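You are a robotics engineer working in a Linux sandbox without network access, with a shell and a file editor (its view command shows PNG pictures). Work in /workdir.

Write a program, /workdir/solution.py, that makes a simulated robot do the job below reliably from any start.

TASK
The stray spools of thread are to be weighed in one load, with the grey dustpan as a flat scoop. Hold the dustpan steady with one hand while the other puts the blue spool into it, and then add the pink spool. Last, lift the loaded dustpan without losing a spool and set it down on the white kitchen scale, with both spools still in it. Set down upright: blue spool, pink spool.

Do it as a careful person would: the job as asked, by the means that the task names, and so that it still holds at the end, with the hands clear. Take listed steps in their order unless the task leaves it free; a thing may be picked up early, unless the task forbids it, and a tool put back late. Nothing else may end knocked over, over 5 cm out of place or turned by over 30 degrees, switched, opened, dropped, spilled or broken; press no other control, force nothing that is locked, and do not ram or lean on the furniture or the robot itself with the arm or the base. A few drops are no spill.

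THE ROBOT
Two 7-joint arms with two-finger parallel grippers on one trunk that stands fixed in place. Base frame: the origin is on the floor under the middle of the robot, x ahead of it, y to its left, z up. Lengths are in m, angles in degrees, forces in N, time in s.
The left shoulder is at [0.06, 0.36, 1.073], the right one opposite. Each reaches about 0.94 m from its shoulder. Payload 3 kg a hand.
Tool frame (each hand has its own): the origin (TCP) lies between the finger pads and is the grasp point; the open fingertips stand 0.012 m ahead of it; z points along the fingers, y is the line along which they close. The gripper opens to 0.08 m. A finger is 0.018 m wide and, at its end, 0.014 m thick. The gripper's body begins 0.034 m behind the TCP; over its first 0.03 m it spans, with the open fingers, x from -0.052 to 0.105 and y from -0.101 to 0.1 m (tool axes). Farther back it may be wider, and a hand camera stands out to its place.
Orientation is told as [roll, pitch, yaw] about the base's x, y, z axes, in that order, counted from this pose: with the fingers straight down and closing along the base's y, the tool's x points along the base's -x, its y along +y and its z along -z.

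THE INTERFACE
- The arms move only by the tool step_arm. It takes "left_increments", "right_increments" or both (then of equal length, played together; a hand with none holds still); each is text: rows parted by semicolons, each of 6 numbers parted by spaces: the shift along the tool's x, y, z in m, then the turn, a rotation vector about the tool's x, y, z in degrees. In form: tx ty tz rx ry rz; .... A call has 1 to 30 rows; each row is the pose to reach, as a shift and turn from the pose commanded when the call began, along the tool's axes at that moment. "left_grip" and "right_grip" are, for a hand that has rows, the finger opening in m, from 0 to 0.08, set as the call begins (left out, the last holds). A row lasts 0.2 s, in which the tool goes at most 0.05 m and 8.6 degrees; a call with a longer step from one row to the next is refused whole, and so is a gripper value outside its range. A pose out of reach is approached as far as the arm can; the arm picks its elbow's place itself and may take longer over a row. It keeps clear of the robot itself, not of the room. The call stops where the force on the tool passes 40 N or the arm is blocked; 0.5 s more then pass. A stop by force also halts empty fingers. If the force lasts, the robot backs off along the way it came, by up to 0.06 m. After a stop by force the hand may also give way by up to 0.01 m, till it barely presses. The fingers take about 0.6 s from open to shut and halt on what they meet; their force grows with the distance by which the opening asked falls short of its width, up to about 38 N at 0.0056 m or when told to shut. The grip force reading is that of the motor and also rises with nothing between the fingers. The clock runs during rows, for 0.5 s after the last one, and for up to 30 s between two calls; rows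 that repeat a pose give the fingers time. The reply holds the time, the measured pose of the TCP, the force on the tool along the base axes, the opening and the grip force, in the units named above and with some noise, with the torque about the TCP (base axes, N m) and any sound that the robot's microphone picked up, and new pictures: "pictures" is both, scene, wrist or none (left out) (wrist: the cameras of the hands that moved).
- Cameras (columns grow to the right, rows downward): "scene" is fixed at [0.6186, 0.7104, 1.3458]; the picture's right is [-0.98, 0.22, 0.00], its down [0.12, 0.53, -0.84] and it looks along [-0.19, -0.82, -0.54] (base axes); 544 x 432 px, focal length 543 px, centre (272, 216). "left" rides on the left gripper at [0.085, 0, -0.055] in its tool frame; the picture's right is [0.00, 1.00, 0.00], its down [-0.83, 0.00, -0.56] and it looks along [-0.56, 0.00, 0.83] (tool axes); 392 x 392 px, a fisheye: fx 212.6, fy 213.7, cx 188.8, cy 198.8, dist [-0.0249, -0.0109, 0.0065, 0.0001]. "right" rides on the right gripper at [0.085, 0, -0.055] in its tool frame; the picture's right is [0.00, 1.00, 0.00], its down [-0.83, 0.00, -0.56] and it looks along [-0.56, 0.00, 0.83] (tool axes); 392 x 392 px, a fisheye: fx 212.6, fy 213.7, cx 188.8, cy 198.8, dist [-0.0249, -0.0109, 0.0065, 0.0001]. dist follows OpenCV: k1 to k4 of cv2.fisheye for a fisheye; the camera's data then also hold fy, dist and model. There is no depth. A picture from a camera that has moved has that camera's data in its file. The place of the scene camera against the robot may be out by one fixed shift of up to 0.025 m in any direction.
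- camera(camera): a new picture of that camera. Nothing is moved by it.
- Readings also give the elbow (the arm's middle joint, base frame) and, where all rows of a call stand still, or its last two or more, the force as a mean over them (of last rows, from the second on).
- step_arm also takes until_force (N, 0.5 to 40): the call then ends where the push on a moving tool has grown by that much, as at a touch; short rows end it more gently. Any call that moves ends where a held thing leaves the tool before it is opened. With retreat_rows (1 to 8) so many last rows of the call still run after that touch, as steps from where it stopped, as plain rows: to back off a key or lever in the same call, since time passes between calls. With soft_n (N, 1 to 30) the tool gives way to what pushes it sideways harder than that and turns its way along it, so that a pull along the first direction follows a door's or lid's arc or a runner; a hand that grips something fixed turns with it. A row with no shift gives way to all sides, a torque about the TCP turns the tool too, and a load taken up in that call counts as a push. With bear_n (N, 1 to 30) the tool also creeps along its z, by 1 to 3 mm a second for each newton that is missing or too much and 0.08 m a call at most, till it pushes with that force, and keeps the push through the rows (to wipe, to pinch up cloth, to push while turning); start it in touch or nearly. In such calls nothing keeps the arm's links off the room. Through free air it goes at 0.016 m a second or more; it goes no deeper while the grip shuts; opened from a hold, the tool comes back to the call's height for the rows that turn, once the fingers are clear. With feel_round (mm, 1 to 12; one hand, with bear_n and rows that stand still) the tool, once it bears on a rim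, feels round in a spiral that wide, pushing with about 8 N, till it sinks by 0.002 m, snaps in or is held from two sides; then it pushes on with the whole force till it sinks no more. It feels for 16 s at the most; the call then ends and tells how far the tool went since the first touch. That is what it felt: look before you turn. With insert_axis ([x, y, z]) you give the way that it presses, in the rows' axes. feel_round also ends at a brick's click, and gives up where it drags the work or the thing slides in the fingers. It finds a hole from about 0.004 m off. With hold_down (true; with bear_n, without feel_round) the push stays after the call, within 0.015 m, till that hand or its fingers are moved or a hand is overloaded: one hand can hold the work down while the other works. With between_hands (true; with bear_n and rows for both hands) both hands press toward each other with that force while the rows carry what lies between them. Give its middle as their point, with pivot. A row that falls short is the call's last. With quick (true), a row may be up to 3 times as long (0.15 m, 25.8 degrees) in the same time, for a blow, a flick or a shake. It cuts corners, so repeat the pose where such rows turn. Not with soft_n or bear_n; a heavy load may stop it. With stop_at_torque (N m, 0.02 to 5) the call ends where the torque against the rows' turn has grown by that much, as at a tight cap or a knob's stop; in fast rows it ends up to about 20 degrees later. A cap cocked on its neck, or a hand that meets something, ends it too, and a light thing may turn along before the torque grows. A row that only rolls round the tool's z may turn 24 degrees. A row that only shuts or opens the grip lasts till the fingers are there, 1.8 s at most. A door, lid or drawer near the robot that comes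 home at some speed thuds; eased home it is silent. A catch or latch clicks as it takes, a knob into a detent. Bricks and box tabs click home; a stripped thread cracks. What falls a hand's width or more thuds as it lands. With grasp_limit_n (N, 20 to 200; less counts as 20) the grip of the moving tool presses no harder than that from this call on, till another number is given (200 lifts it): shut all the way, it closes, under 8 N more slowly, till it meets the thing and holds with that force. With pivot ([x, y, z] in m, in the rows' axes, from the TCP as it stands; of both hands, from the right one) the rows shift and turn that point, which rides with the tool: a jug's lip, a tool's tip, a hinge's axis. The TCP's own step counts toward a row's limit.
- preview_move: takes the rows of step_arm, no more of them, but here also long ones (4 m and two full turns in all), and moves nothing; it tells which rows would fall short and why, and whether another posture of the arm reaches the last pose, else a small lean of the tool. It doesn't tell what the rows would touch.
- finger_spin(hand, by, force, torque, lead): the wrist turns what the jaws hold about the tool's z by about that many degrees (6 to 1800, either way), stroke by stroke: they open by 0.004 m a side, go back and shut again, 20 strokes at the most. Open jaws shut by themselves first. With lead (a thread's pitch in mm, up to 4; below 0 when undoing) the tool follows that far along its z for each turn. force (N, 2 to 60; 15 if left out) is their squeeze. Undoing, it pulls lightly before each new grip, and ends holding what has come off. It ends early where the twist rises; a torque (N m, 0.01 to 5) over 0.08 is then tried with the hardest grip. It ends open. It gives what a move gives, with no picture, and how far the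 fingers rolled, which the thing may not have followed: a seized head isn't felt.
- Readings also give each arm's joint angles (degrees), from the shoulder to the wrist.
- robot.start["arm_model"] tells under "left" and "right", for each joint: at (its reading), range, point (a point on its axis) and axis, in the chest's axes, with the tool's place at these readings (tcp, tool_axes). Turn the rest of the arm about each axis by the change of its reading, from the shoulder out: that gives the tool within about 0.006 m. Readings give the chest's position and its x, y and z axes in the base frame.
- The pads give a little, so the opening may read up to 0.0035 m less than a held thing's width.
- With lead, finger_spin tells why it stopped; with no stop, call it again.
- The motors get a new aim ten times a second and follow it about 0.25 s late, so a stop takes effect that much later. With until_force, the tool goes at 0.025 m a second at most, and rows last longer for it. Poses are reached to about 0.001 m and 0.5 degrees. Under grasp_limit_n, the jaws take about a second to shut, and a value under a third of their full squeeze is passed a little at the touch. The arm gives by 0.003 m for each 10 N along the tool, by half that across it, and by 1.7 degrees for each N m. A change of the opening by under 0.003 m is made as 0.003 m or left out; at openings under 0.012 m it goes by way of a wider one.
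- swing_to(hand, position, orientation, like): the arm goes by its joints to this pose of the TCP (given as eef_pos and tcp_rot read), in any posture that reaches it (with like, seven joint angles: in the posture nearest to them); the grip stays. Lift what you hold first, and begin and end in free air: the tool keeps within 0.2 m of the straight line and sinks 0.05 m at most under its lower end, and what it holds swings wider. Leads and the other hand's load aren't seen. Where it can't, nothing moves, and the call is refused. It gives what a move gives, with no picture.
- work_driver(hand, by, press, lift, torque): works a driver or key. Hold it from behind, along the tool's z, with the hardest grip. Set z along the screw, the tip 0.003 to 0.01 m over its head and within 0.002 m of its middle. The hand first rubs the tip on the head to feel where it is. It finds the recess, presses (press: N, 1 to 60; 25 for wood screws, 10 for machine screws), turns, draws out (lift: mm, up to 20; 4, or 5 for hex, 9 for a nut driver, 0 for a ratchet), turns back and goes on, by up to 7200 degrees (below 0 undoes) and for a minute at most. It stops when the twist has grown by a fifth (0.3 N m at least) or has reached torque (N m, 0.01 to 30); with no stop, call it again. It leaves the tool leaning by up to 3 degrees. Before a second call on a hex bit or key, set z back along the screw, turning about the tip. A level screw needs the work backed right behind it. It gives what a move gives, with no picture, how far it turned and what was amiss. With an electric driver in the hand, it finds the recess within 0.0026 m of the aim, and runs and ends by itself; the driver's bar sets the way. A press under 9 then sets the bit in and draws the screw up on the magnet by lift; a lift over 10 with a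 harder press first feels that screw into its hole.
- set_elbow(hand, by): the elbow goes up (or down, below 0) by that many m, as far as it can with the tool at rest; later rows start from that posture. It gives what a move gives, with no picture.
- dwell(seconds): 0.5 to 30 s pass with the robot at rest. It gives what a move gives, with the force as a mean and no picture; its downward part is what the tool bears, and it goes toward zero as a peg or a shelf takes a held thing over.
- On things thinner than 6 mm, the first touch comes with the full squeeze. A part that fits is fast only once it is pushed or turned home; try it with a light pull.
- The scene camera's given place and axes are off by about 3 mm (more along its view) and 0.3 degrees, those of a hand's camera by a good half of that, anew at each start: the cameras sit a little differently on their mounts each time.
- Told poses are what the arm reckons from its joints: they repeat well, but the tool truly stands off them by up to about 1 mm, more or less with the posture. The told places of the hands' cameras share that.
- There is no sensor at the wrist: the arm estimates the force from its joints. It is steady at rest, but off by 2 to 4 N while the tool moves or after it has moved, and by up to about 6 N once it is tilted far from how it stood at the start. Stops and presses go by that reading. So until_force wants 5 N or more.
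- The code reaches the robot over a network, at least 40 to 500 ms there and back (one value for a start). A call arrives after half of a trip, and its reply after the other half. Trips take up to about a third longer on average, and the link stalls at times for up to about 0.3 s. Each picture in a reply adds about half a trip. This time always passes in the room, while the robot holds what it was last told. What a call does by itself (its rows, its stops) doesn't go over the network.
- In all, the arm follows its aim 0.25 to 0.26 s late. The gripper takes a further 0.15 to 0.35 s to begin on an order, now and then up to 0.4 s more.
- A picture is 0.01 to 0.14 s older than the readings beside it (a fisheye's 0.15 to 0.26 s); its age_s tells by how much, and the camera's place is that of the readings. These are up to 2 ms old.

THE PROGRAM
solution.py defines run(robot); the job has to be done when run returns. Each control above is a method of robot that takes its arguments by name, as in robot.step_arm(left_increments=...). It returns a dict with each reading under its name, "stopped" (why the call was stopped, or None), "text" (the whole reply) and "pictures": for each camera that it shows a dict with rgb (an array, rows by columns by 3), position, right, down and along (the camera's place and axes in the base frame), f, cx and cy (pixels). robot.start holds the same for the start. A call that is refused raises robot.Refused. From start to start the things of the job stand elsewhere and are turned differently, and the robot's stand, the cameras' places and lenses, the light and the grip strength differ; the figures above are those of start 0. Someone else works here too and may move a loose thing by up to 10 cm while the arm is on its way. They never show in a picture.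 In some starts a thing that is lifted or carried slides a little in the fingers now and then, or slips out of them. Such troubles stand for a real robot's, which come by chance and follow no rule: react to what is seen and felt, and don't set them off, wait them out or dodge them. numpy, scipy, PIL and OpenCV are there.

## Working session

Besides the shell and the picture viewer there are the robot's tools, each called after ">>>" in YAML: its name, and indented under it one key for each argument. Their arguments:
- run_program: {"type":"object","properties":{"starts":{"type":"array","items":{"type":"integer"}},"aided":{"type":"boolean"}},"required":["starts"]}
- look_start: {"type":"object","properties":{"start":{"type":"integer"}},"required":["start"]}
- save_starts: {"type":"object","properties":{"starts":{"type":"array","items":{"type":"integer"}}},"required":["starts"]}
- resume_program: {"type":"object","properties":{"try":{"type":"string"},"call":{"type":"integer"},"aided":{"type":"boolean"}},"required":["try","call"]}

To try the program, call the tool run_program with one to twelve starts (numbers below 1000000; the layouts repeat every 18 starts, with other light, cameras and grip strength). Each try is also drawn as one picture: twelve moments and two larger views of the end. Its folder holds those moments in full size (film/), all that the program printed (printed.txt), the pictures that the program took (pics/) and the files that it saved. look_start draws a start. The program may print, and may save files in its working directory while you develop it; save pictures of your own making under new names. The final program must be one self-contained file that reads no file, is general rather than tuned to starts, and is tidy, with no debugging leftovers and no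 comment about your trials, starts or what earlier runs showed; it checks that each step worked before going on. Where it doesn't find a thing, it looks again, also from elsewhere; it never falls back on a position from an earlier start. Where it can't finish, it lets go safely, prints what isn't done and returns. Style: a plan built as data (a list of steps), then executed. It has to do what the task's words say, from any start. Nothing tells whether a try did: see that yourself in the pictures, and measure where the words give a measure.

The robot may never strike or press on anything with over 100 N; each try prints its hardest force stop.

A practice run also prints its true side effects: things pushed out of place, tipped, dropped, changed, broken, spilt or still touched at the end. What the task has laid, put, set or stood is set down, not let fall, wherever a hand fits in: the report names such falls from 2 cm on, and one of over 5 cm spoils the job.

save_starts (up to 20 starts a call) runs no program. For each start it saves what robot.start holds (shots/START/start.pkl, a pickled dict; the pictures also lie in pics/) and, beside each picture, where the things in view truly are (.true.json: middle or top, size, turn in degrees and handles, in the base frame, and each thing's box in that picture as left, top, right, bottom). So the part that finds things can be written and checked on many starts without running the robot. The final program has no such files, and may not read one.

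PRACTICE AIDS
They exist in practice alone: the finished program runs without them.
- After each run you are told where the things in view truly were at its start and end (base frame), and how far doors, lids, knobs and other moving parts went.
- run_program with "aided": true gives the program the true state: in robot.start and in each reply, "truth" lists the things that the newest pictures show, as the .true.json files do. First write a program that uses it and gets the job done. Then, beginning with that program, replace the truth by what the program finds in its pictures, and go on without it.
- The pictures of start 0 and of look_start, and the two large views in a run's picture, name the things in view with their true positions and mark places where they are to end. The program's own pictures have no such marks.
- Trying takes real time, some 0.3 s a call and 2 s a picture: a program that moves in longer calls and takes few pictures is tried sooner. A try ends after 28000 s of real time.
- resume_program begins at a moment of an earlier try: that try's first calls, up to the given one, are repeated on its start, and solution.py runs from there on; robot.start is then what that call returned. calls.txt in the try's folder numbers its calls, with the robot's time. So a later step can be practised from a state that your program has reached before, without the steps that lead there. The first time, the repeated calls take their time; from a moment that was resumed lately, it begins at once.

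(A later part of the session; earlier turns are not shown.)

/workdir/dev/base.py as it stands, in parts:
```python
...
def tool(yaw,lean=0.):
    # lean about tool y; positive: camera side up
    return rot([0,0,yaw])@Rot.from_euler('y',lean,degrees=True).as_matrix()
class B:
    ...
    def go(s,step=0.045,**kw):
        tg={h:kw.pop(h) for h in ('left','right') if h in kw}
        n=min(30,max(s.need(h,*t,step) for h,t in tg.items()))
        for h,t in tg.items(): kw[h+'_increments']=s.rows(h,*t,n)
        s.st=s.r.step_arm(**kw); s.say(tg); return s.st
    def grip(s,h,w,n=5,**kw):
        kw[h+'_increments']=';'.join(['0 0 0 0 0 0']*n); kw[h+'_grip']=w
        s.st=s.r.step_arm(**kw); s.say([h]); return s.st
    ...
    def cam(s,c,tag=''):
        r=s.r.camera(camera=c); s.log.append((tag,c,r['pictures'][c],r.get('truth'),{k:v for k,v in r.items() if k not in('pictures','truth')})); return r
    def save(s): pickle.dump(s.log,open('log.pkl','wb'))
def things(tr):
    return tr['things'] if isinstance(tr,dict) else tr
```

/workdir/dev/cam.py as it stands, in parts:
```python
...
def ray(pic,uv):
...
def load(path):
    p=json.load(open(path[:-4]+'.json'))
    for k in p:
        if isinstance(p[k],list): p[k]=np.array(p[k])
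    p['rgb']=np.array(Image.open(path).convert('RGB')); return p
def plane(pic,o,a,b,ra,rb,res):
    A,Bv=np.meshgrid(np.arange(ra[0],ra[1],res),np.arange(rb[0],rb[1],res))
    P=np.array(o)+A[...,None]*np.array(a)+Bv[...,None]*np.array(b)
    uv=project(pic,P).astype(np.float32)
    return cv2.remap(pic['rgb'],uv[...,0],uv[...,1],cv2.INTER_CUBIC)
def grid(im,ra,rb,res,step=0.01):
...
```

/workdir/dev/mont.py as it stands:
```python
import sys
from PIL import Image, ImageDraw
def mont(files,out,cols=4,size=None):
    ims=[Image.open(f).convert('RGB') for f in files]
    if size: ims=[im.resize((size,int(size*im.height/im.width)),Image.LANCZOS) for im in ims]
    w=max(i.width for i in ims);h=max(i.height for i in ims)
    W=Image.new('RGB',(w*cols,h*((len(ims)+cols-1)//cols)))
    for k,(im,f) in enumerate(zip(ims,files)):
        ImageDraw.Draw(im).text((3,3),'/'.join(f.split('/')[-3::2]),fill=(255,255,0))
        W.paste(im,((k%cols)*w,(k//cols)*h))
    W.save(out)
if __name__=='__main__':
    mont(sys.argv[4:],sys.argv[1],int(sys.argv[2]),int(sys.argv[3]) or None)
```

View /workdir/tmp/z.png

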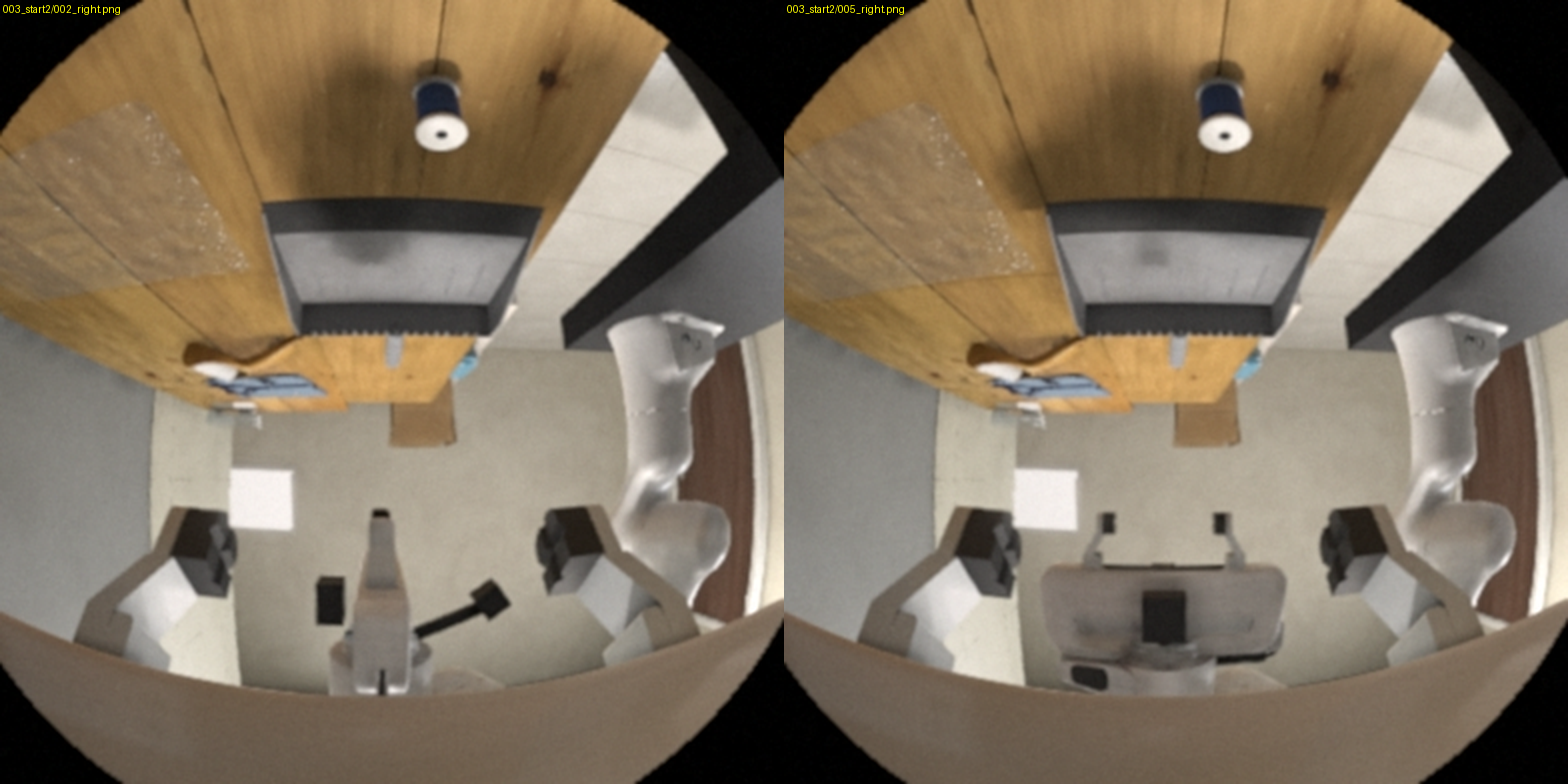

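```bash
cd /workdir; cat > dev/e3.py <<'EOF'
def run(robot):
    b=B(robot); b.say=lambda hs: print('STOP',b.st['stopped']) if b.st['stopped'] else None
    def pan(tag):
        r=b.cam('left',tag)
        p=[t for t in things(r['truth']) if t['name']=='dustpan' and 'centre' in t][0]
        f,t=p['foot_top_z']
        print('   ',tag,p['centre'],'tilt',p['tilt'],'fine %.1f'%np.degrees((t-f-0.064)/0.335),p['foot_top_z'],'tcp',r['left_eef_pos'],'op',r['left_opening'],r['left_finger_force'])
        return p
    def fz(): 
        b.st=robot.dwell(seconds=1.5); return b.st['right_mean force'][2]
    tr=things(robot.start['truth'])
    p=[t for t in tr if t['name']=='dustpan' and 'centre' in t][0]
    b.go(right=([0.48,0.0,0.9],tool(90)),right_grip=0.0)
    for u,z,lean in ((-0.06,0.044,0),(-0.065,0.044,0),(-0.056,0.044,0),(-0.050,0.044,0),(-0.050,0.038,0),(-0.050,0.040,-6),(-0.06,0.040,-6),(-0.06,0.038,0)):
        c=np.array(p['centre']); c[2]=0.74; yaw=p['yaw']; U=np.array([np.cos(np.radians(yaw)),np.sin(np.radians(yaw)),0])
        R=tool(yaw,lean)
        g=c+U*u+[0,0,z]; g0=c+U*min(u,-0.062)+[0,0,z]; print('grasp',u,z,lean,R[:,2].round(2))
        b.go(left=(g0+[0,0,0.05],R),left_grip=0.04)
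        b.go(left=(g0,R),step=0.01,until_force=8)
        if u>-0.062: b.go(left=(g,R),step=0.003)
        pan('pre')
        b.grip('left',0.0)
        b.go(left=(g+[0,0,0.025],R),step=0.008); fz(); q=pan('up')
        if q['tilt']<2:
            t=c+U*0.115+[0,0,0.005+0.012+0.025+0.001]
            b.go(right=(t+[0,0,0.03],tool(90))); b.go(right=(t,tool(90)),step=0.008); f0=fz()
            out=[]
            for dz in (0.031,0.037,0.046):
                b.go(left=(g+[0,0,dz],R),step=0.003); out.append(round(fz()-f0,2))
            print('    press',out); pan('pressed')
            b.go(right=(t+[0,0,0.08]+U*0.05,tool(90))); pan('after')
        b.go(left=(g+[0,0,0.003],R),step=0.006,until_force=8); b.grip('left',0.04)
        b.go(left=(g0+[0,0,0.05],R),step=0.02)
        p=pan('down')
EOF
cat dev/base.py dev/e3.py > solution.py
```

```text
(no output)
```

>>> run_program:
  starts: [2]
  aided: true

```text
start 2: the program crashed; ended at 10 s after 5 calls; force stops 0; side effects: none; picture: runs/004_start2/film.png
truly, at the start (base frame, m): dustpan middle [0.48, 0.258, 0.772], turned -90.0 degrees; thread spool middle [0.468, -0.03, 0.761], turned 57.0 degrees; dustpan top [0.48, 0.22, 0.745], turned -90.0 degrees; thread spool middle [0.49, -0.223, 0.761], turned -109.0 degrees; kitchen scale pan top [0.763, -0.22, 0.758], turned -90.0 degrees; kitchen scale tare button middle [0.663, -0.285, 0.759], slid to -0.0 (shut 0.0, open 0.002); kitchen scale middle [0.745, -0.22, 0.749], turned -90.0 degrees; lint roller middle [0.721, 0.473, 0.763], turned -69.0 degrees; lot card middle [0.935, -0.18, 0.741], turned -93.0 degrees
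truly, at the end (base frame, m): dustpan middle [0.48, 0.258, 0.772], turned -90.0 degrees; thread spool middle [0.468, -0.03, 0.761], turned 57.0 degrees; thread spool middle [0.49, -0.223, 0.761], turned -109.0 degrees; kitchen scale pan top [0.763, -0.22, 0.758], turned -90.0 degrees; lint roller middle [0.721, 0.473, 0.763], turned -69.0 degrees; kitchen scale tare button middle [0.663, -0.285, 0.759], slid to -0.0 (shut 0.0, open 0.002); sticky roll middle [0.801, 0.503, 0.763], turned to -0.0 degrees (shut 0.0, open 360.0); kitchen scale middle [0.745, -0.22, 0.749], turned -90.0 degrees; flat poly bag middle [0.822, 0.081, 0.742], its own corners [[0.636, 0.204, 0.744], [0.645, -0.055, 0.747], [1.018, -0.043, 0.74], [1.009, 0.217, 0.741]], 100% lying open
truly, parts that move: kitchen scale tare button slides from 0 (shut) to 2 (open) mm: -0 at the start, -0 to -0 on the way, -0 at the end; sticky roll turns from 0 (shut) to 360 (open) degrees: -0 at the start, -0 to -0 on the way, -0 at the end
grasp -0.06 0.044 0 [ 0.  0. -1.]
Traceback (most recent call last):
  File "solution.py", line 57, in run
    pan('pre')
    ~~~^^^^^^^
  File "solution.py", line 43, in pan
    print('   ',tag,p['centre'],'tilt',p['tilt'],'fine %.1f'%np.degrees((t-f-0.064)/0.335),p['foot_top_z'],'tcp',r['left_eef_pos'],'op',r['left_opening'],r['left_finger_force'])
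                                                                                                                 ~^^^^^^^^^^^^^^^^
KeyError: 'left_eef_pos'
```

```bash
cd /workdir; cut -c1-200 $(ls -d runs/* | tail -1)/printed.txt
```

```text
grasp -0.06 0.044 0 [ 0.  0. -1.]
Traceback (most recent call last):
  File "solution.py", line 57, in run
    pan('pre')
    ~~~^^^^^^^
  File "solution.py", line 43, in pan
    print('   ',tag,p['centre'],'tilt',p['tilt'],'fine %.1f'%np.degrees((t-f-0.064)/0.335),p['foot_top_z'],'tcp',r['left_eef_pos'],'op',r['left_opening'],r['left_finger_force'])
                                                                                                                 ~^^^^^^^^^^^^^^^^
KeyError: 'left_eef_pos'
```

```bash
cd /workdir; sed -i "s/r\['left_eef_pos'\],'op',r\['left_opening'\],r\['left_finger_force'\]/b.st['left_eef_pos'],'op',b.st['left_opening'],b.st['left_finger_force']/" dev/e3.py; cat dev/base.py dev/e3.py > solution.py
```

```text
(no output)
```

>>> run_program:
  starts: [2]
  aided: true

```text
start 2: the program ran to its end; ended at 250 s after 180 calls; force stops 0; side effects: none; picture: runs/005_start2/film.png
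truly, at the start (base frame, m): dustpan middle [0.48, 0.258, 0.772], turned -90.0 degrees; thread spool middle [0.468, -0.03, 0.761], turned 57.0 degrees; dustpan top [0.48, 0.22, 0.745], turned -90.0 degrees; thread spool middle [0.49, -0.223, 0.761], turned -109.0 degrees; kitchen scale pan top [0.763, -0.22, 0.758], turned -90.0 degrees; kitchen scale tare button middle [0.663, -0.285, 0.759], slid to -0.0 (shut 0.0, open 0.002); kitchen scale middle [0.745, -0.22, 0.749], turned -90.0 degrees; lint roller middle [0.721, 0.473, 0.763], turned -69.0 degrees; lot card middle [0.935, -0.18, 0.741], turned -93.0 degrees
truly, at the end (base frame, m): dustpan middle [0.48, 0.24, 0.772], turned -90.0 degrees; thread spool middle [0.468, -0.03, 0.761], turned 57.0 degrees; dustpan top [0.48, 0.202, 0.745], turned -90.0 degrees; thread spool middle [0.49, -0.223, 0.761], turned -109.0 degrees; kitchen scale pan top [0.763, -0.22, 0.758], turned -90.0 degrees; lint roller middle [0.721, 0.473, 0.763], turned -69.0 degrees; flat poly bag middle [0.822, 0.081, 0.742], its own corners [[0.636, 0.204, 0.744], [0.645, -0.055, 0.747], [1.018, -0.043, 0.74], [1.009, 0.217, 0.741]], 100% lying open; sticky roll middle [0.801, 0.503, 0.763], turned to -0.0 degrees (shut 0.0, open 360.0); kitchen scale middle [0.745, -0.22, 0.749], turned -90.0 degrees; kitchen scale tare button middle [0.663, -0.285, 0.759], slid to -0.0 (shut 0.0, open 0.002)
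truly, parts that move: kitchen scale tare button slides from 0 (shut) to 2 (open) mm: -0 at the start, -0 to -0 on the way, -0 at the end; sticky roll turns from 0 (shut) to 360 (open) degrees: -0 at the start, -0 to -0 on the way, -0 at the end
ilt 6 fine 6.7 [0.76, 0.863] tcp [0.4806, 0.307, 0.8298] op 0.022 23.2
    down [0.48, 0.252, 0.772] tilt 0 fine 0.0 [0.74, 0.804] tcp [0.48, 0.3188, 0.8338] op 0.0399 0.0
grasp -0.05 0.038 0 [ 0.  0. -1.]
    pre [0.48, 0.248, 0.772] tilt 0 fine 0.0 [0.74, 0.804] tcp [0.4797, 0.3023, 0.7782] op 0.0399 0.0
    up [0.48, 0.248, 0.796] tilt 0 fine 0.3 [0.763, 0.829] tcp [0.4801, 0.3023, 0.803] op 0.022 23.2
    press [0.0, -0.02, 1.12]
    pressed [0.481, 0.248, 0.811] tilt 7 fine 6.8 [0.759, 0.863] tcp [0.4805, 0.3021, 0.8239] op 0.022 22.4
    after [0.481, 0.248, 0.812] tilt 6 fine 6.5 [0.761, 0.863] tcp [0.4805, 0.3019, 0.8243] op 0.022 22.6
    down [0.48, 0.247, 0.772] tilt 0 fine 0.0 [0.74, 0.804] tcp [0.4799, 0.3145, 0.8276] op 0.0399 0.0
grasp -0.05 0.04 -6 [ 0.   -0.1  -0.99]
    pre [0.48, 0.242, 0.772] tilt 0 fine 0.0 [0.74, 0.804] tcp [0.4798, 0.2974, 0.7798] op 0.0399 0.1
    up [0.48, 0.242, 0.796] tilt 0 fine 0.2 [0.764, 0.829] tcp [0.4795, 0.2968, 0.8047] op 0.022 22.5
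    press [1.94, 0.33, 0.42]
    pressed [0.48, 0.242, 0.81] tilt 8 fine 7.7 [0.755, 0.864] tcp [0.4799, 0.2968, 0.8259] op 0.022 22.1
    after [0.48, 0.242, 0.81] tilt 8 fine 7.9 [0.755, 0.865] tcp [0.4801, 0.2969, 0.8259] op 0.022 23.2
    down [0.48, 0.24, 0.772] tilt 0 fine 0.0 [0.74, 0.804] tcp [0.4803, 0.3094, 0.8297] op 0.0399 0.1
grasp -0.06 0.04 -6 [ 0.   -0.1  -0.99]
    pre [0.48, 0.24, 0.772] tilt 0 fine 0.0 [0.74, 0.804] tcp [0.48, 0.3001, 0.7791] op 0.0399 0.0
    up [0.48, 0.24, 0.798] tilt 0 fine 0.2 [0.766, 0.831] tcp [0.4801, 0.3002, 0.8055] op 0.022 22.9
    press [-0.03, -0.04, 0.07]
    pressed [0.48, 0.243, 0.807] tilt 11 fine 10.6 [0.744, 0.87] tcp [0.48, 0.2998, 0.8259] op 0.022 22.8
    after [0.48, 0.242, 0.808] tilt 11 fine 10.8 [0.744, 0.871] tcp [0.4801, 0.2996, 0.826] op 0.022 23.5
    down [0.48, 0.241, 0.772] tilt 0 fine 0.0 [0.74, 0.804] tcp [0.4799, 0.3015, 0.8301] op 0.0399 0.0
grasp -0.06 0.038 0 [ 0.  0. -1.]
    pre [0.48, 0.241, 0.772] tilt 0 fine 0.0 [0.74, 0.804] tcp [0.48, 0.3019, 0.7782] op 0.0399 0.1
    up [0.479, 0.24, 0.796] tilt 0 fine 0.5 [0.762, 0.829] tcp [0.4794, 0.3011, 0.8028] op 0.022 23.3
    press [0.04, 0.03, 0.11]
    pressed [0.48, 0.242, 0.81] tilt 8 fine 7.5 [0.756, 0.864] tcp [0.4795, 0.3012, 0.8247] op 0.022 23.2
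    after [0.48, 0.242, 0.81] tilt 8 fine 7.5 [0.756, 0.864] tcp [0.4795, 0.3011, 0.8246] op 0.022 22.6
    down [0.48, 0.24, 0.772] tilt 0 fine 0.0 [0.74, 0.804] tcp [0.48, 0.303, 0.8282] op 0.0399 0.0
```

```bash
cd /workdir; cut -c1-200 $(ls -d runs/* | tail -1)/printed.txt
```

```text
grasp -0.06 0.044 0 [ 0.  0. -1.]
    pre [0.48, 0.258, 0.772] tilt 0 fine 0.0 [0.74, 0.804] tcp [0.479, 0.3181, 0.7834] op 0.0399 0.0
    up [0.48, 0.258, 0.798] tilt 0 fine 0.2 [0.765, 0.83] tcp [0.4798, 0.3184, 0.8094] op 0.022 23.1
    press [0.05, 0.12, 0.16]
    pressed [0.48, 0.26, 0.81] tilt 8 fine 7.9 [0.755, 0.865] tcp [0.4795, 0.318, 0.8297] op 0.022 23.0
    after [0.48, 0.26, 0.81] tilt 8 fine 7.9 [0.755, 0.865] tcp [0.4797, 0.3179, 0.8296] op 0.022 23.1
    down [0.48, 0.258, 0.772] tilt 0 fine 0.0 [0.74, 0.804] tcp [0.4799, 0.3201, 0.8343] op 0.0399 0.1
grasp -0.065 0.044 0 [ 0.  0. -1.]
    pre [0.48, 0.258, 0.772] tilt 0 fine 0.0 [0.74, 0.804] tcp [0.4797, 0.3239, 0.7837] op 0.0399 0.1
    up [0.48, 0.258, 0.79] tilt 6 fine 6.0 [0.74, 0.839] tcp [0.4804, 0.3226, 0.8089] op 0.022 23.3
    down [0.48, 0.257, 0.772] tilt 0 fine 0.0 [0.74, 0.804] tcp [0.4796, 0.3234, 0.8345] op 0.0399 0.0
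grasp -0.056 0.044 0 [ 0.  0. -1.]
    pre [0.48, 0.257, 0.772] tilt 0 fine 0.0 [0.74, 0.804] tcp [0.4799, 0.3134, 0.7837] op 0.0399 0.1
    up [0.48, 0.257, 0.797] tilt 0 fine 0.3 [0.764, 0.83] tcp [0.48, 0.3135, 0.8093] op 0.022 22.8
    press [-0.01, -0.44, -0.47]
    pressed [0.479, 0.259, 0.81] tilt 8 fine 7.9 [0.755, 0.865] tcp [0.4794, 0.3131, 0.8299] op 0.022 22.7
    after [0.479, 0.259, 0.81] tilt 8 fine 7.9 [0.755, 0.865] tcp [0.4796, 0.3131, 0.8297] op 0.022 23.1
    down [0.48, 0.257, 0.772] tilt 0 fine 0.0 [0.74, 0.804] tcp [0.4801, 0.3187, 0.834] op 0.0399 0.1
grasp -0.05 0.044 0 [ 0.  0. -1.]
    pre [0.48, 0.253, 0.772] tilt 0 fine 0.0 [0.74, 0.804] tcp [0.4801, 0.3073, 0.784] op 0.0399 0.0
    up [0.479, 0.253, 0.798] tilt 1 fine 0.7 [0.764, 0.832] tcp [0.4794, 0.307, 0.809] op 0.022 22.5
    press [0.3, 0.55, 1.76]
    pressed [0.48, 0.254, 0.811] tilt 7 fine 6.8 [0.759, 0.863] tcp [0.4804, 0.3069, 0.8293] op 0.022 23.4
    after [0.48, 0.254, 0.811] tilt 6 fine 6.7 [0.76, 0.863] tcp [0.4806, 0.307, 0.8298] op 0.022 23.2
    down [0.48, 0.252, 0.772] tilt 0 fine 0.0 [0.74, 0.804] tcp [0.48, 0.3188, 0.8338] op 0.0399 0.0
grasp -0.05 0.038 0 [ 0.  0. -1.]
    pre [0.48, 0.248, 0.772] tilt 0 fine 0.0 [0.74, 0.804] tcp [0.4797, 0.3023, 0.7782] op 0.0399 0.0
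    up [0.48, 0.248, 0.796] tilt 0 fine 0.3 [0.763, 0.829] tcp [0.4801, 0.3023, 0.803] op 0.022 23.2
    press [0.0, -0.02, 1.12]
    pressed [0.481, 0.248, 0.811] tilt 7 fine 6.8 [0.759, 0.863] tcp [0.4805, 0.3021, 0.8239] op 0.022 22.4
    after [0.481, 0.248, 0.812] tilt 6 fine 6.5 [0.761, 0.863] tcp [0.4805, 0.3019, 0.8243] op 0.022 22.6
    down [0.48, 0.247, 0.772] tilt 0 fine 0.0 [0.74, 0.804] tcp [0.4799, 0.3145, 0.8276] op 0.0399 0.0
grasp -0.05 0.04 -6 [ 0.   -0.1  -0.99]
    pre [0.48, 0.242, 0.772] tilt 0 fine 0.0 [0.74, 0.804] tcp [0.4798, 0.2974, 0.7798] op 0.0399 0.1
    up [0.48, 0.242, 0.796] tilt 0 fine 0.2 [0.764, 0.829] tcp [0.4795, 0.2968, 0.8047] op 0.022 22.5
    press [1.94, 0.33, 0.42]
    pressed [0.48, 0.242, 0.81] tilt 8 fine 7.7 [0.755, 0.864] tcp [0.4799, 0.2968, 0.8259] op 0.022 22.1
    after [0.48, 0.242, 0.81] tilt 8 fine 7.9 [0.755, 0.865] tcp [0.4801, 0.2969, 0.8259] op 0.022 23.2
    down [0.48, 0.24, 0.772] tilt 0 fine 0.0 [0.74, 0.804] tcp [0.4803, 0.3094, 0.8297] op 0.0399 0.1
grasp -0.06 0.04 -6 [ 0.   -0.1  -0.99]
    pre [0.48, 0.24, 0.772] tilt 0 fine 0.0 [0.74, 0.804] tcp [0.48, 0.3001, 0.7791] op 0.0399 0.0
    up [0.48, 0.24, 0.798] tilt 0 fine 0.2 [0.766, 0.831] tcp [0.4801, 0.3002, 0.8055] op 0.022 22.9
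    press [-0.03, -0.04, 0.07]
    pressed [0.48, 0.243, 0.807] tilt 11 fine 10.6 [0.744, 0.87] tcp [0.48, 0.2998, 0.8259] op 0.022 22.8
    after [0.48, 0.242, 0.808] tilt 11 fine 10.8 [0.744, 0.871] tcp [0.4801, 0.2996, 0.826] op 0.022 23.5
    down [0.48, 0.241, 0.772] tilt 0 fine 0.0 [0.74, 0.804] tcp [0.4799, 0.3015, 0.8301] op 0.0399 0.0
grasp -0.06 0.038 0 [ 0.  0. -1.]
    pre [0.48, 0.241, 0.772] tilt 0 fine 0.0 [0.74, 0.804] tcp [0.48, 0.3019, 0.7782] op 0.0399 0.1
    up [0.479, 0.24, 0.796] tilt 0 fine 0.5 [0.762, 0.829] tcp [0.4794, 0.3011, 0.8028] op 0.022 23.3
    press [0.04, 0.03, 0.11]
    pressed [0.48, 0.242, 0.81] tilt 8 fine 7.5 [0.756, 0.864] tcp [0.4795, 0.3012, 0.8247] op 0.022 23.2
    after [0.48, 0.242, 0.81] tilt 8 fine 7.5 [0.756, 0.864] tcp [0.4795, 0.3011, 0.8246] op 0.022 22.6
    down [0.48, 0.24, 0.772] tilt 0 fine 0.0 [0.74, 0.804] tcp [0.48, 0.303, 0.8282] op 0.0399 0.0
```

```bash
cd /workdir
python3 - <<'EOF'
import sys; sys.path.insert(0,'dev')
from cam import *
X=np.array([1.,0,0]);Y=np.array([0,1.,0]);Z=np.array([0,0,1.])
p=load('runs/002_start2/pics/003_right.png')
ra=(-0.6,0.1); rb=(0.25,1.1); res=0.0012
a=grid(plane(p,Z*0.74,Y,X,ra,rb,res),ra,rb,res,0.05)
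p=load('shots/7/pics/000_right.png')
ra2=(-0.35,-0.09); rb2=(0.61,0.88); r2=0.00045
b=grid(plane(p,Z*0.758,Y,X,ra2,rb2,r2),ra2,rb2,r2,0.01)
p=load('runs/003_start2/pics/002_right.png')
c0=np.array([0.468,-0.03,0.74]); d=c0-p['position']; d[2]=0; d/=np.linalg.norm(d); s=np.cross(d,Z)
ra3=(-0.03,0.03); rb3=(-0.07,0.02); r3=0.00015
c=grid(plane(p,c0,s,-Z,ra3,rb3,r3),ra3,rb3,r3,0.005)
W=np.zeros((720,1580,3),np.uint8); x=0
for im in (a,b,c): W[:im.shape[0],x:x+im.shape[1]]=im; x+=im.shape[1]+3
Image.fromarray(W).save('tmp/z.png')
# cabinet corner by triangulation (layout 0)
def tri(obs):
    A=np.zeros((3,3));B=np.zeros(3)
    for f,uv in obs:
        p=load(f); d=ray(p,np.array(uv,float)); M=np.eye(3)-np.outer(d,d); A+=M; B+=M@p['position']
    return np.linalg.solve(A,B)
print(tri([('shots/0/pics/000_scene.png',(187,140)),('shots/0/pics/000_right.png',(183,137))]))
print(tri([('shots/0/pics/000_scene.png',(187,140)),('shots/7/pics/000_scene.png',(155,318))]))
print(tri([('shots/2/pics/000_scene.png',(155,134)),('shots/7/pics/000_scene.png',(155,318))]))
EOF
```

```text
[ 0.54947611 -0.42288853  0.82635532]
[ 0.55220601 -0.45311754  0.81724867]
[ 0.53934156 -0.45378522  0.80800767]
```

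View /workdir/tmp/z.png

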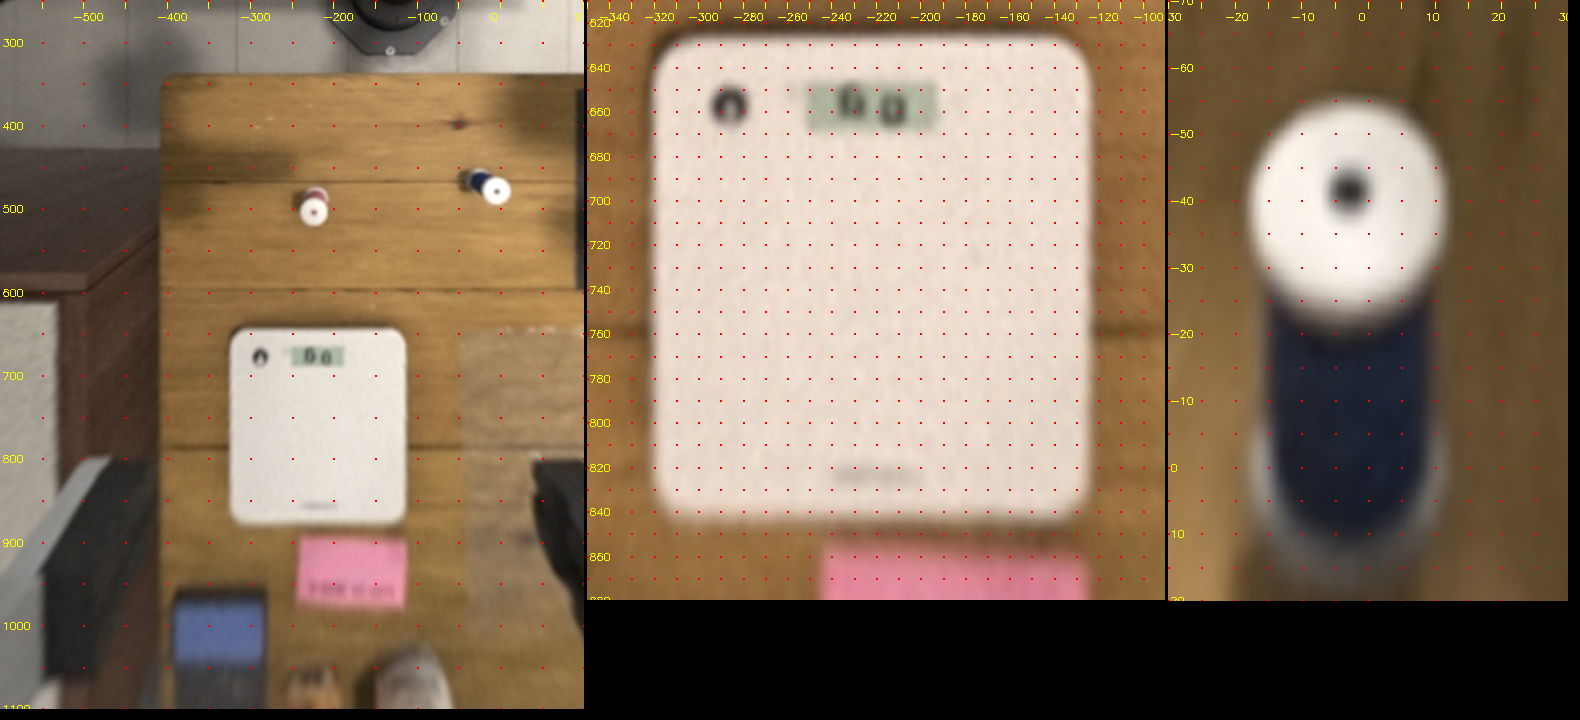

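```bash
cd /workdir
cat > dev/p1.py <<'EOF'
import numpy as np, pickle
from scipy.spatial.transform import Rotation as Rot
R0=np.diag([-1.,1,-1]); TABLE=0.74
SH={'left':np.array([0.06,0.36,1.073]),'right':np.array([0.06,-0.36,1.073])}
TW={'left':-45.,'right':45.}
def axes(p): return Rot.from_euler('xyz',p[3:],degrees=True).as_matrix()@R0
def wrap(a): return (a+180)%360-180
def az(h,p): return np.degrees(np.arctan2(p[1]-SH[h][1],p[0]-SH[h][0]))
def unwrap(h,p):
    p=np.array(p,float); m=az(h,p)+TW[h]; p[5]=m+wrap(p[5]-m); return p
def P(x,y,z,yaw,lean=0): return np.array([x,y,z,0,-lean,yaw],float)
def up(p,d): return p+[0,0,d,0,0,0]
def at(o,u,v=0):
    a=np.radians(o[2]); return np.array([o[0]+u*np.cos(a)-v*np.sin(a),o[1]+u*np.sin(a)+v*np.cos(a)])
def span(h,p):
    z=axes(p)[:,2]; d=p[:3]-0.207*z-SH[h]; a=d@z
    return np.hypot(a,np.linalg.norm(d-a*z)-0.088)
class B:
    def __init__(s,r):
        s.r=r; s.st=r.start; s.cmd={h:s.meas(h) for h in SH}; s.log=[]; s.truth={}; s.note(r.start['truth'])
    def meas(s,h): return unwrap(h,s.st[h+'_eef_pos']+s.st[h+'_tcp_rot'])
    def note(s,tr):
        tr=tr['things'] if isinstance(tr,dict) else tr
        for t in tr:
            if t['name']=='dustpan' and 'centre' in t: s.truth['pan']=t
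            if t['name']=='kitchen scale': s.truth['scale']=t
        sp=[t for t in tr if t['name']=='thread spool']
        if len(sp)==2: s.truth['blue'],s.truth['pink']=sp
        for t in sp if len(sp)==1 else []:
            k=min(('blue','pink'),key=lambda k:np.linalg.norm(np.subtract(s.truth[k]['centre'],t['centre']))); s.truth[k]=t
    def move(s,speed=0.2,**kw):
        tg={h:unwrap(h,kw.pop(h)) for h in SH if h in kw}
        n=max(max(np.linalg.norm(t[:3]-s.cmd[h][:3])/(speed*0.2),np.abs(t[3:]-s.cmd[h][3:]).sum()/min(8.,speed*60)) for h,t in tg.items())
        n=int(np.ceil(n*1.35))+1; parts=int(np.ceil(n/30)); n=int(np.ceil(n/parts))
        for k in range(parts):
            t=np.arange(1,n+1)/n; t=0.35*t+0.65*(3*t*t-2*t**3)
            for h in tg:
                a=s.cmd[h]; b=a+(tg[h]-a)/(parts-k); Ra=axes(a)
                rows=[np.r_[Ra.T@(q[:3]-a[:3]),Rot.from_matrix(Ra.T@axes(q)).as_rotvec(degrees=True)] for q in a+np.outer(t,b-a)]
                kw[h+'_increments']=';'.join(' '.join('%.5f'%v for v in r) for r in rows); s.cmd[h]=b
            s.st=s.r.step_arm(**kw)
            for h in tg:
                m=s.meas(h); e=m-s.cmd[h]; st=s.st
                print('t=%.1f'%st['time'],h[0],s.cmd[h].round(3).tolist(),'err',(e[:3]*1000).round(1),e[3:].round(1),'Fz',st[h+'_ft_force'][2],'op',st[h+'_opening'],st[h+'_finger_force'],'q',np.round(st[h+'_joint angles']).astype(int).tolist(),st['stopped'] or '')
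                if st['stopped'] or np.abs(e[:3]).max()>0.004:
                    s.cmd[h]=m; print('  TEXT',[l for l in st['text'].split('\n') if not l.startswith(('left_','right_','chest','time'))])
            if s.st['stopped']: return False
        return True
    def grip(s,h,w,**kw):
        kw[h+'_increments']='0 0 0 0 0 0'; kw[h+'_grip']=w; s.st=s.r.step_arm(**kw)
        print('t=%.1f'%s.st['time'],h[0],'grip',s.st[h+'_opening'],s.st[h+'_finger_force'],s.st['stopped'] or '')
    def cam(s,c,tag):
        r=s.r.camera(camera=c); s.note(r['truth']); s.log.append(dict(tag=tag,cam=c,pic=r['pictures'][c],truth=r['truth'],known=dict(s.truth),st={k:v for k,v in s.st.items() if k not in('pictures','truth','arm_model')}))
        print('   SEE',tag,' | '.join('%s %s y%d t%d'%(k,t['centre'],t['yaw'],t['tilt']) for k,t in s.truth.items()))
    def xy(s,k): t=s.truth[k]; return np.array(t['centre'][:2]+[t['yaw']])
SURVEY={'left':P(0.42,0.25,1.08,0),'right':P(0.42,-0.18,1.08,0)}
LEAN=6
def hold(pan,u=-0.055,z=0.040): return P(*at(pan,u),TABLE+z,pan[2],LEAN)
def take(b,h):
    b.move(**{h:hold(b.xy('pan'),-0.01,0.24),h+'_grip':0.08}); b.cam(h,'pan_hover')
    b.move(**{h:hold(b.xy('pan'),-0.067,0.10),h+'_grip':0.05}); b.cam(h,'pan_near')
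    pan=b.xy('pan')
    b.move(**{h:hold(pan,-0.067,0.075)})
    b.move(speed=0.04,until_force=10,**{h:hold(pan,-0.067)})
    b.move(speed=0.02,**{h:hold(pan,-0.052)}); b.grip(h,0.0); b.cam(h,'pan_held')
def drop(b,h,goal,z):
    b.move(speed=0.03,until_force=8,**{h:hold(goal,z=0.040+z)}); b.grip(h,0.05)
    b.move(speed=0.05,**{h:hold(goal,-0.067,z=0.040+z)}); b.move(speed=0.1,**{h:hold(goal,-0.067,z=0.14+z)})
def job(b):
    b.move(**SURVEY); b.cam('left','survey'); b.cam('right','survey')
    pan=b.xy('pan')
    if pan[2]>0:
        take(b,'right'); b.move(speed=0.04,right=up(b.cmd['right'],0.045))
        goal=np.array([pan[0]+0.03,pan[1]+0.03,-55])
        b.move(speed=0.07,right=hold(goal,z=0.085)); b.cam('left','turned'); drop(b,'right',goal,0)
        b.move(right=up(b.cmd['right'],0.1)); b.move(right=SURVEY['right'],right_grip=0.08); b.cam('left','survey2')
    take(b,'left'); pan=np.r_[at([*b.cmd['left'][:2],b.cmd['left'][5]],0.055),b.cmd['left'][5]]
    for name,v in (('blue',0.045),('pink',-0.045)):
        yaw=pan[2]+180
        s=b.xy(name); b.move(right=P(s[0],s[1],TABLE+0.16,yaw),right_grip=0.06); b.cam('right',name+'_hover')
        s=b.xy(name); b.move(right=P(s[0],s[1],TABLE+0.075,yaw)); b.cam('right',name+'_near')
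        s=b.xy(name); b.move(right=P(s[0],s[1],TABLE+0.07,yaw))
        b.move(speed=0.04,until_force=10,right=P(s[0],s[1],TABLE+0.024,yaw)); b.cam('right',name+'_around'); b.grip('right',0.0); b.cam('right',name+'_held')
        b.move(speed=0.06,right=up(b.cmd['right'],0.055)); b.cam('right',name+'_up')
        b.move(speed=0.12,right=P(*at(pan,0.06,v),TABLE+0.079,yaw)); b.cam('right',name+'_over')
        if b.st['right_opening']<0.015: print('LOST',name); b.move(right=up(b.cmd['right'],0.1),right_grip=0.08); b.cam('right','lost'); continue
        b.move(speed=0.03,until_force=8,right=P(*at(pan,0.06,v),TABLE+0.0285,yaw)); b.grip('right',0.055); b.cam('right',name+'_set')
        b.move(speed=0.08,right=up(b.cmd['right'],0.06)); b.move(right=P(*at(pan,0.10,0),TABLE+0.17,yaw),right_grip=0.08); b.cam('right',name+'_check')
    sc=b.xy('scale'); b.move(right=P(sc[0]-0.08,sc[1],1.0,0)); b.cam('right','scale'); sc=b.xy('scale')
    b.move(right=P(0.40,-0.36,1.02,35))
    b.move(speed=0.03,left=up(b.cmd['left'],0.045)); b.cam('right','lifted'); b.cam('left','lifted')
    if b.st['left_opening']<0.015: print('LOST pan'); return
    best=None; c=sc[:2]+[0.018,0]; btn=sc[:2]+[-0.082,-0.065]
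    for yaw in range(-90,1,5):
        for dx in np.arange(-0.05,0.06,0.005):
            for dy in np.arange(-0.05,0.06,0.005):
                g=np.r_[at([c[0]+dx,c[1]+dy,yaw],-0.02),yaw]; a=np.radians(yaw); d=btn-g[:2]
                u=d@[np.cos(a),np.sin(a)]; v=d@[-np.sin(a),np.cos(a)]
                if max(abs(v)-0.1225,-0.042-u,u-0.1715)<0.022 or span('left',hold(g,z=0.058))>0.705: continue
                cost=np.hypot(dx,dy)+0.0001*abs(yaw-pan[2])
                if best is None or cost<best[0]: best=(cost,g,dx,dy)
    print('goal',best); g=best[1]
    mid=(b.cmd['left']+unwrap('left',hold(g,z=0.085)))/2
    ok=b.move(speed=0.08,left=mid); b.cam('right','mid')
    if b.st['left_opening']<0.015: print('LOST pan'); return
    b.move(speed=0.08,left=hold(g,z=0.09)); b.cam('right','over'); b.cam('left','over')
    if b.st['left_opening']<0.015: print('LOST pan'); return
    drop(b,'left',g,0.018); b.move(left=hold(g,-0.10,0.26),left_grip=0.08); b.cam('left','end'); b.cam('right','end')
def run(robot):
    b=B(robot)
    try: job(b)
    finally: pickle.dump(b.log,open('log.pkl','wb'))
EOF
cp dev/p1.py solution.py
```

```text
(no output)
```

>>> run_program:
  starts: [2]
  aided: true

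```text
start 2: the program ran to its end; ended at 95 s after 68 calls; force stops 0; side effects: thread blue tipped; thread pink tipped; thread blue was dropped, not set down; thread pink was dropped, not set down; picture: runs/006_start2/film.png
truly, at the start (base frame, m): dustpan middle [0.48, 0.258, 0.772], turned -90.0 degrees; thread spool middle [0.468, -0.03, 0.761], turned 57.0 degrees; dustpan top [0.48, 0.22, 0.745], turned -90.0 degrees; thread spool middle [0.49, -0.223, 0.761], turned -109.0 degrees; kitchen scale pan top [0.763, -0.22, 0.758], turned -90.0 degrees; kitchen scale tare button middle [0.663, -0.285, 0.759], slid to -0.0 (shut 0.0, open 0.002); kitchen scale middle [0.745, -0.22, 0.749], turned -90.0 degrees; lint roller middle [0.721, 0.473, 0.763], turned -69.0 degrees; lot card middle [0.935, -0.18, 0.741], turned -93.0 degrees
truly, at the end (base frame, m): dustpan middle [0.75, -0.162, 0.79], turned -45.0 degrees; thread spool middle [0.798, -0.263, 0.776], turned -111.0 degrees; dustpan top [0.776, -0.189, 0.763], turned -45.0 degrees; thread spool middle [0.358, 0.14, 0.754], turned -165.0 degrees; kitchen scale pan top [0.763, -0.22, 0.758], turned -90.0 degrees; kitchen scale middle [0.745, -0.22, 0.749], turned -90.0 degrees; flat poly bag middle [0.822, 0.081, 0.742], its own corners [[0.636, 0.204, 0.744], [0.645, -0.055, 0.747], [1.018, -0.043, 0.74], [1.009, 0.217, 0.74]], 100% lying open; lot card middle [0.935, -0.18, 0.741], turned -93.0 degrees; lid middle [1.065, -0.11, 0.796], turned -90.0 degrees
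truly, parts that move: kitchen scale tare button slides from 0 (shut) to 2 (open) mm: -0 at the start, -0 to -0 on the way, -0 at the end; sticky roll turns from 0 (shut) to 360 (open) degrees: -0 at the start, -0 to -0 on the way, -0 at the end
469, 0.257, 0.758] y22 t90 | pink [0.358, 0.14, 0.754] y-165 t90
t=69.7 r [0.4, -0.36, 1.02, 0.0, 0.0, 35.0] err [1.  1.  1.7] [0.  0.  0.2] Fz -0.5 op 0.0798 0.1 q [19, -36, -19, 159, -13, 56, -24] 
t=72.6 l [0.469, 0.401, 0.825, 0.0, -6.0, -91.0] err [-0.3  0.2 -0.3] [ 0.1  0.2 -0. ] Fz -2.6 op 0.022 22.6 q [17, 10, -20, 152, 26, 21, -119] 
   SEE lifted pan [0.468, 0.346, 0.817] y-91 t0 | scale [0.745, -0.22, 0.749] y-90 t0 | blue [0.47, 0.257, 0.803] y22 t90 | pink [0.358, 0.14, 0.754] y-165 t90
   SEE lifted pan [0.468, 0.346, 0.817] y-91 t0 | scale [0.745, -0.22, 0.749] y-90 t0 | blue [0.47, 0.257, 0.803] y22 t90 | pink [0.358, 0.14, 0.754] y-165 t90
goal (np.float64(0.04959999999999994), array([  0.74885786,  -0.16085786, -45.        ]), np.float64(-2.7755575615628914e-17), np.float64(0.04499999999999994))
t=78.8 l [0.589, 0.14, 0.825, 0.0, -6.0, -68.0] err [-0.3 -0.2 -0.1] [-0.1  0.  -0. ] Fz -1.4 op 0.022 22.7 q [40, 27, -17, 124, 26, 28, -65] 
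   SEE mid pan [0.61, 0.088, 0.815] y-68 t2 | scale [0.745, -0.22, 0.749] y-90 t0 | blue [0.628, -0.01, 0.798] y-134 t88 | pink [0.358, 0.14, 0.754] y-165 t90
t=85.5 l [0.71, -0.122, 0.83, 0.0, -6.0, -45.0] err [-0.2 -0.   0. ] [ 0.1 -0.1 -0.2] Fz -2.3 op 0.022 23.0 q [46, 67, -19, 52, 22, 58, -17] 
   SEE over pan [0.749, -0.161, 0.82] y-45 t2 | scale [0.745, -0.22, 0.749] y-90 t0 | blue [0.797, -0.261, 0.803] y-113 t89 | pink [0.358, 0.14, 0.754] y-165 t90
   SEE over pan [0.749, -0.161, 0.82] y-45 t2 | scale [0.745, -0.22, 0.749] y-90 t0 | blue [0.797, -0.261, 0.803] y-113 t89 | pink [0.358, 0.14, 0.754] y-165 t90
t=88.1 l [0.71, -0.122, 0.798, 0.0, -6.0, -45.0] err [ 0.9 -0.9  1. ] [ 0.  -0.8 -0.3] Fz -1.3 op 0.022 22.9 q [46, 70, -18, 50, 22, 55, -17] 
t=90.0 l grip 0.0502 0.0 
t=91.2 l [0.701, -0.113, 0.798, 0.0, -6.0, -45.0] err [0.3 0.2 0.4] [ 0.  -0.3  0. ] Fz 2.0 op 0.0502 0.1 q [48, 67, -21, 58, 25, 53, -19] 
t=93.4 l [0.701, -0.113, 0.898, 0.0, -6.0, -45.0] err [-0.4  0.6 -0.3] [ 0.1 -0.2  0. ] Fz 0.7 op 0.0502 0.1 q [49, 57, -22, 61, 22, 60, -18] 
t=95.0 l [0.678, -0.09, 1.0, 0.0, -6.0, -45.0] err [-0.   0.1 -0.6] [0. 0. 0.] Fz -0.5 op 0.0802 0.0 q [53, 43, -26, 70, 20, 65, -18] 
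   SEE end pan [0.75, -0.162, 0.79] y-45 t0 | scale [0.745, -0.22, 0.749] y-90 t0 | blue [0.798, -0.263, 0.776] y-111 t90 | pink [0.358, 0.14, 0.754] y-165 t90
   SEE end pan [0.75, -0.162, 0.79] y-45 t0 | scale [0.745, -0.22, 0.749] y-90 t0 | blue [0.798, -0.263, 0.776] y-111 t90 | pink [0.358, 0.14, 0.754] y-165 t90
```

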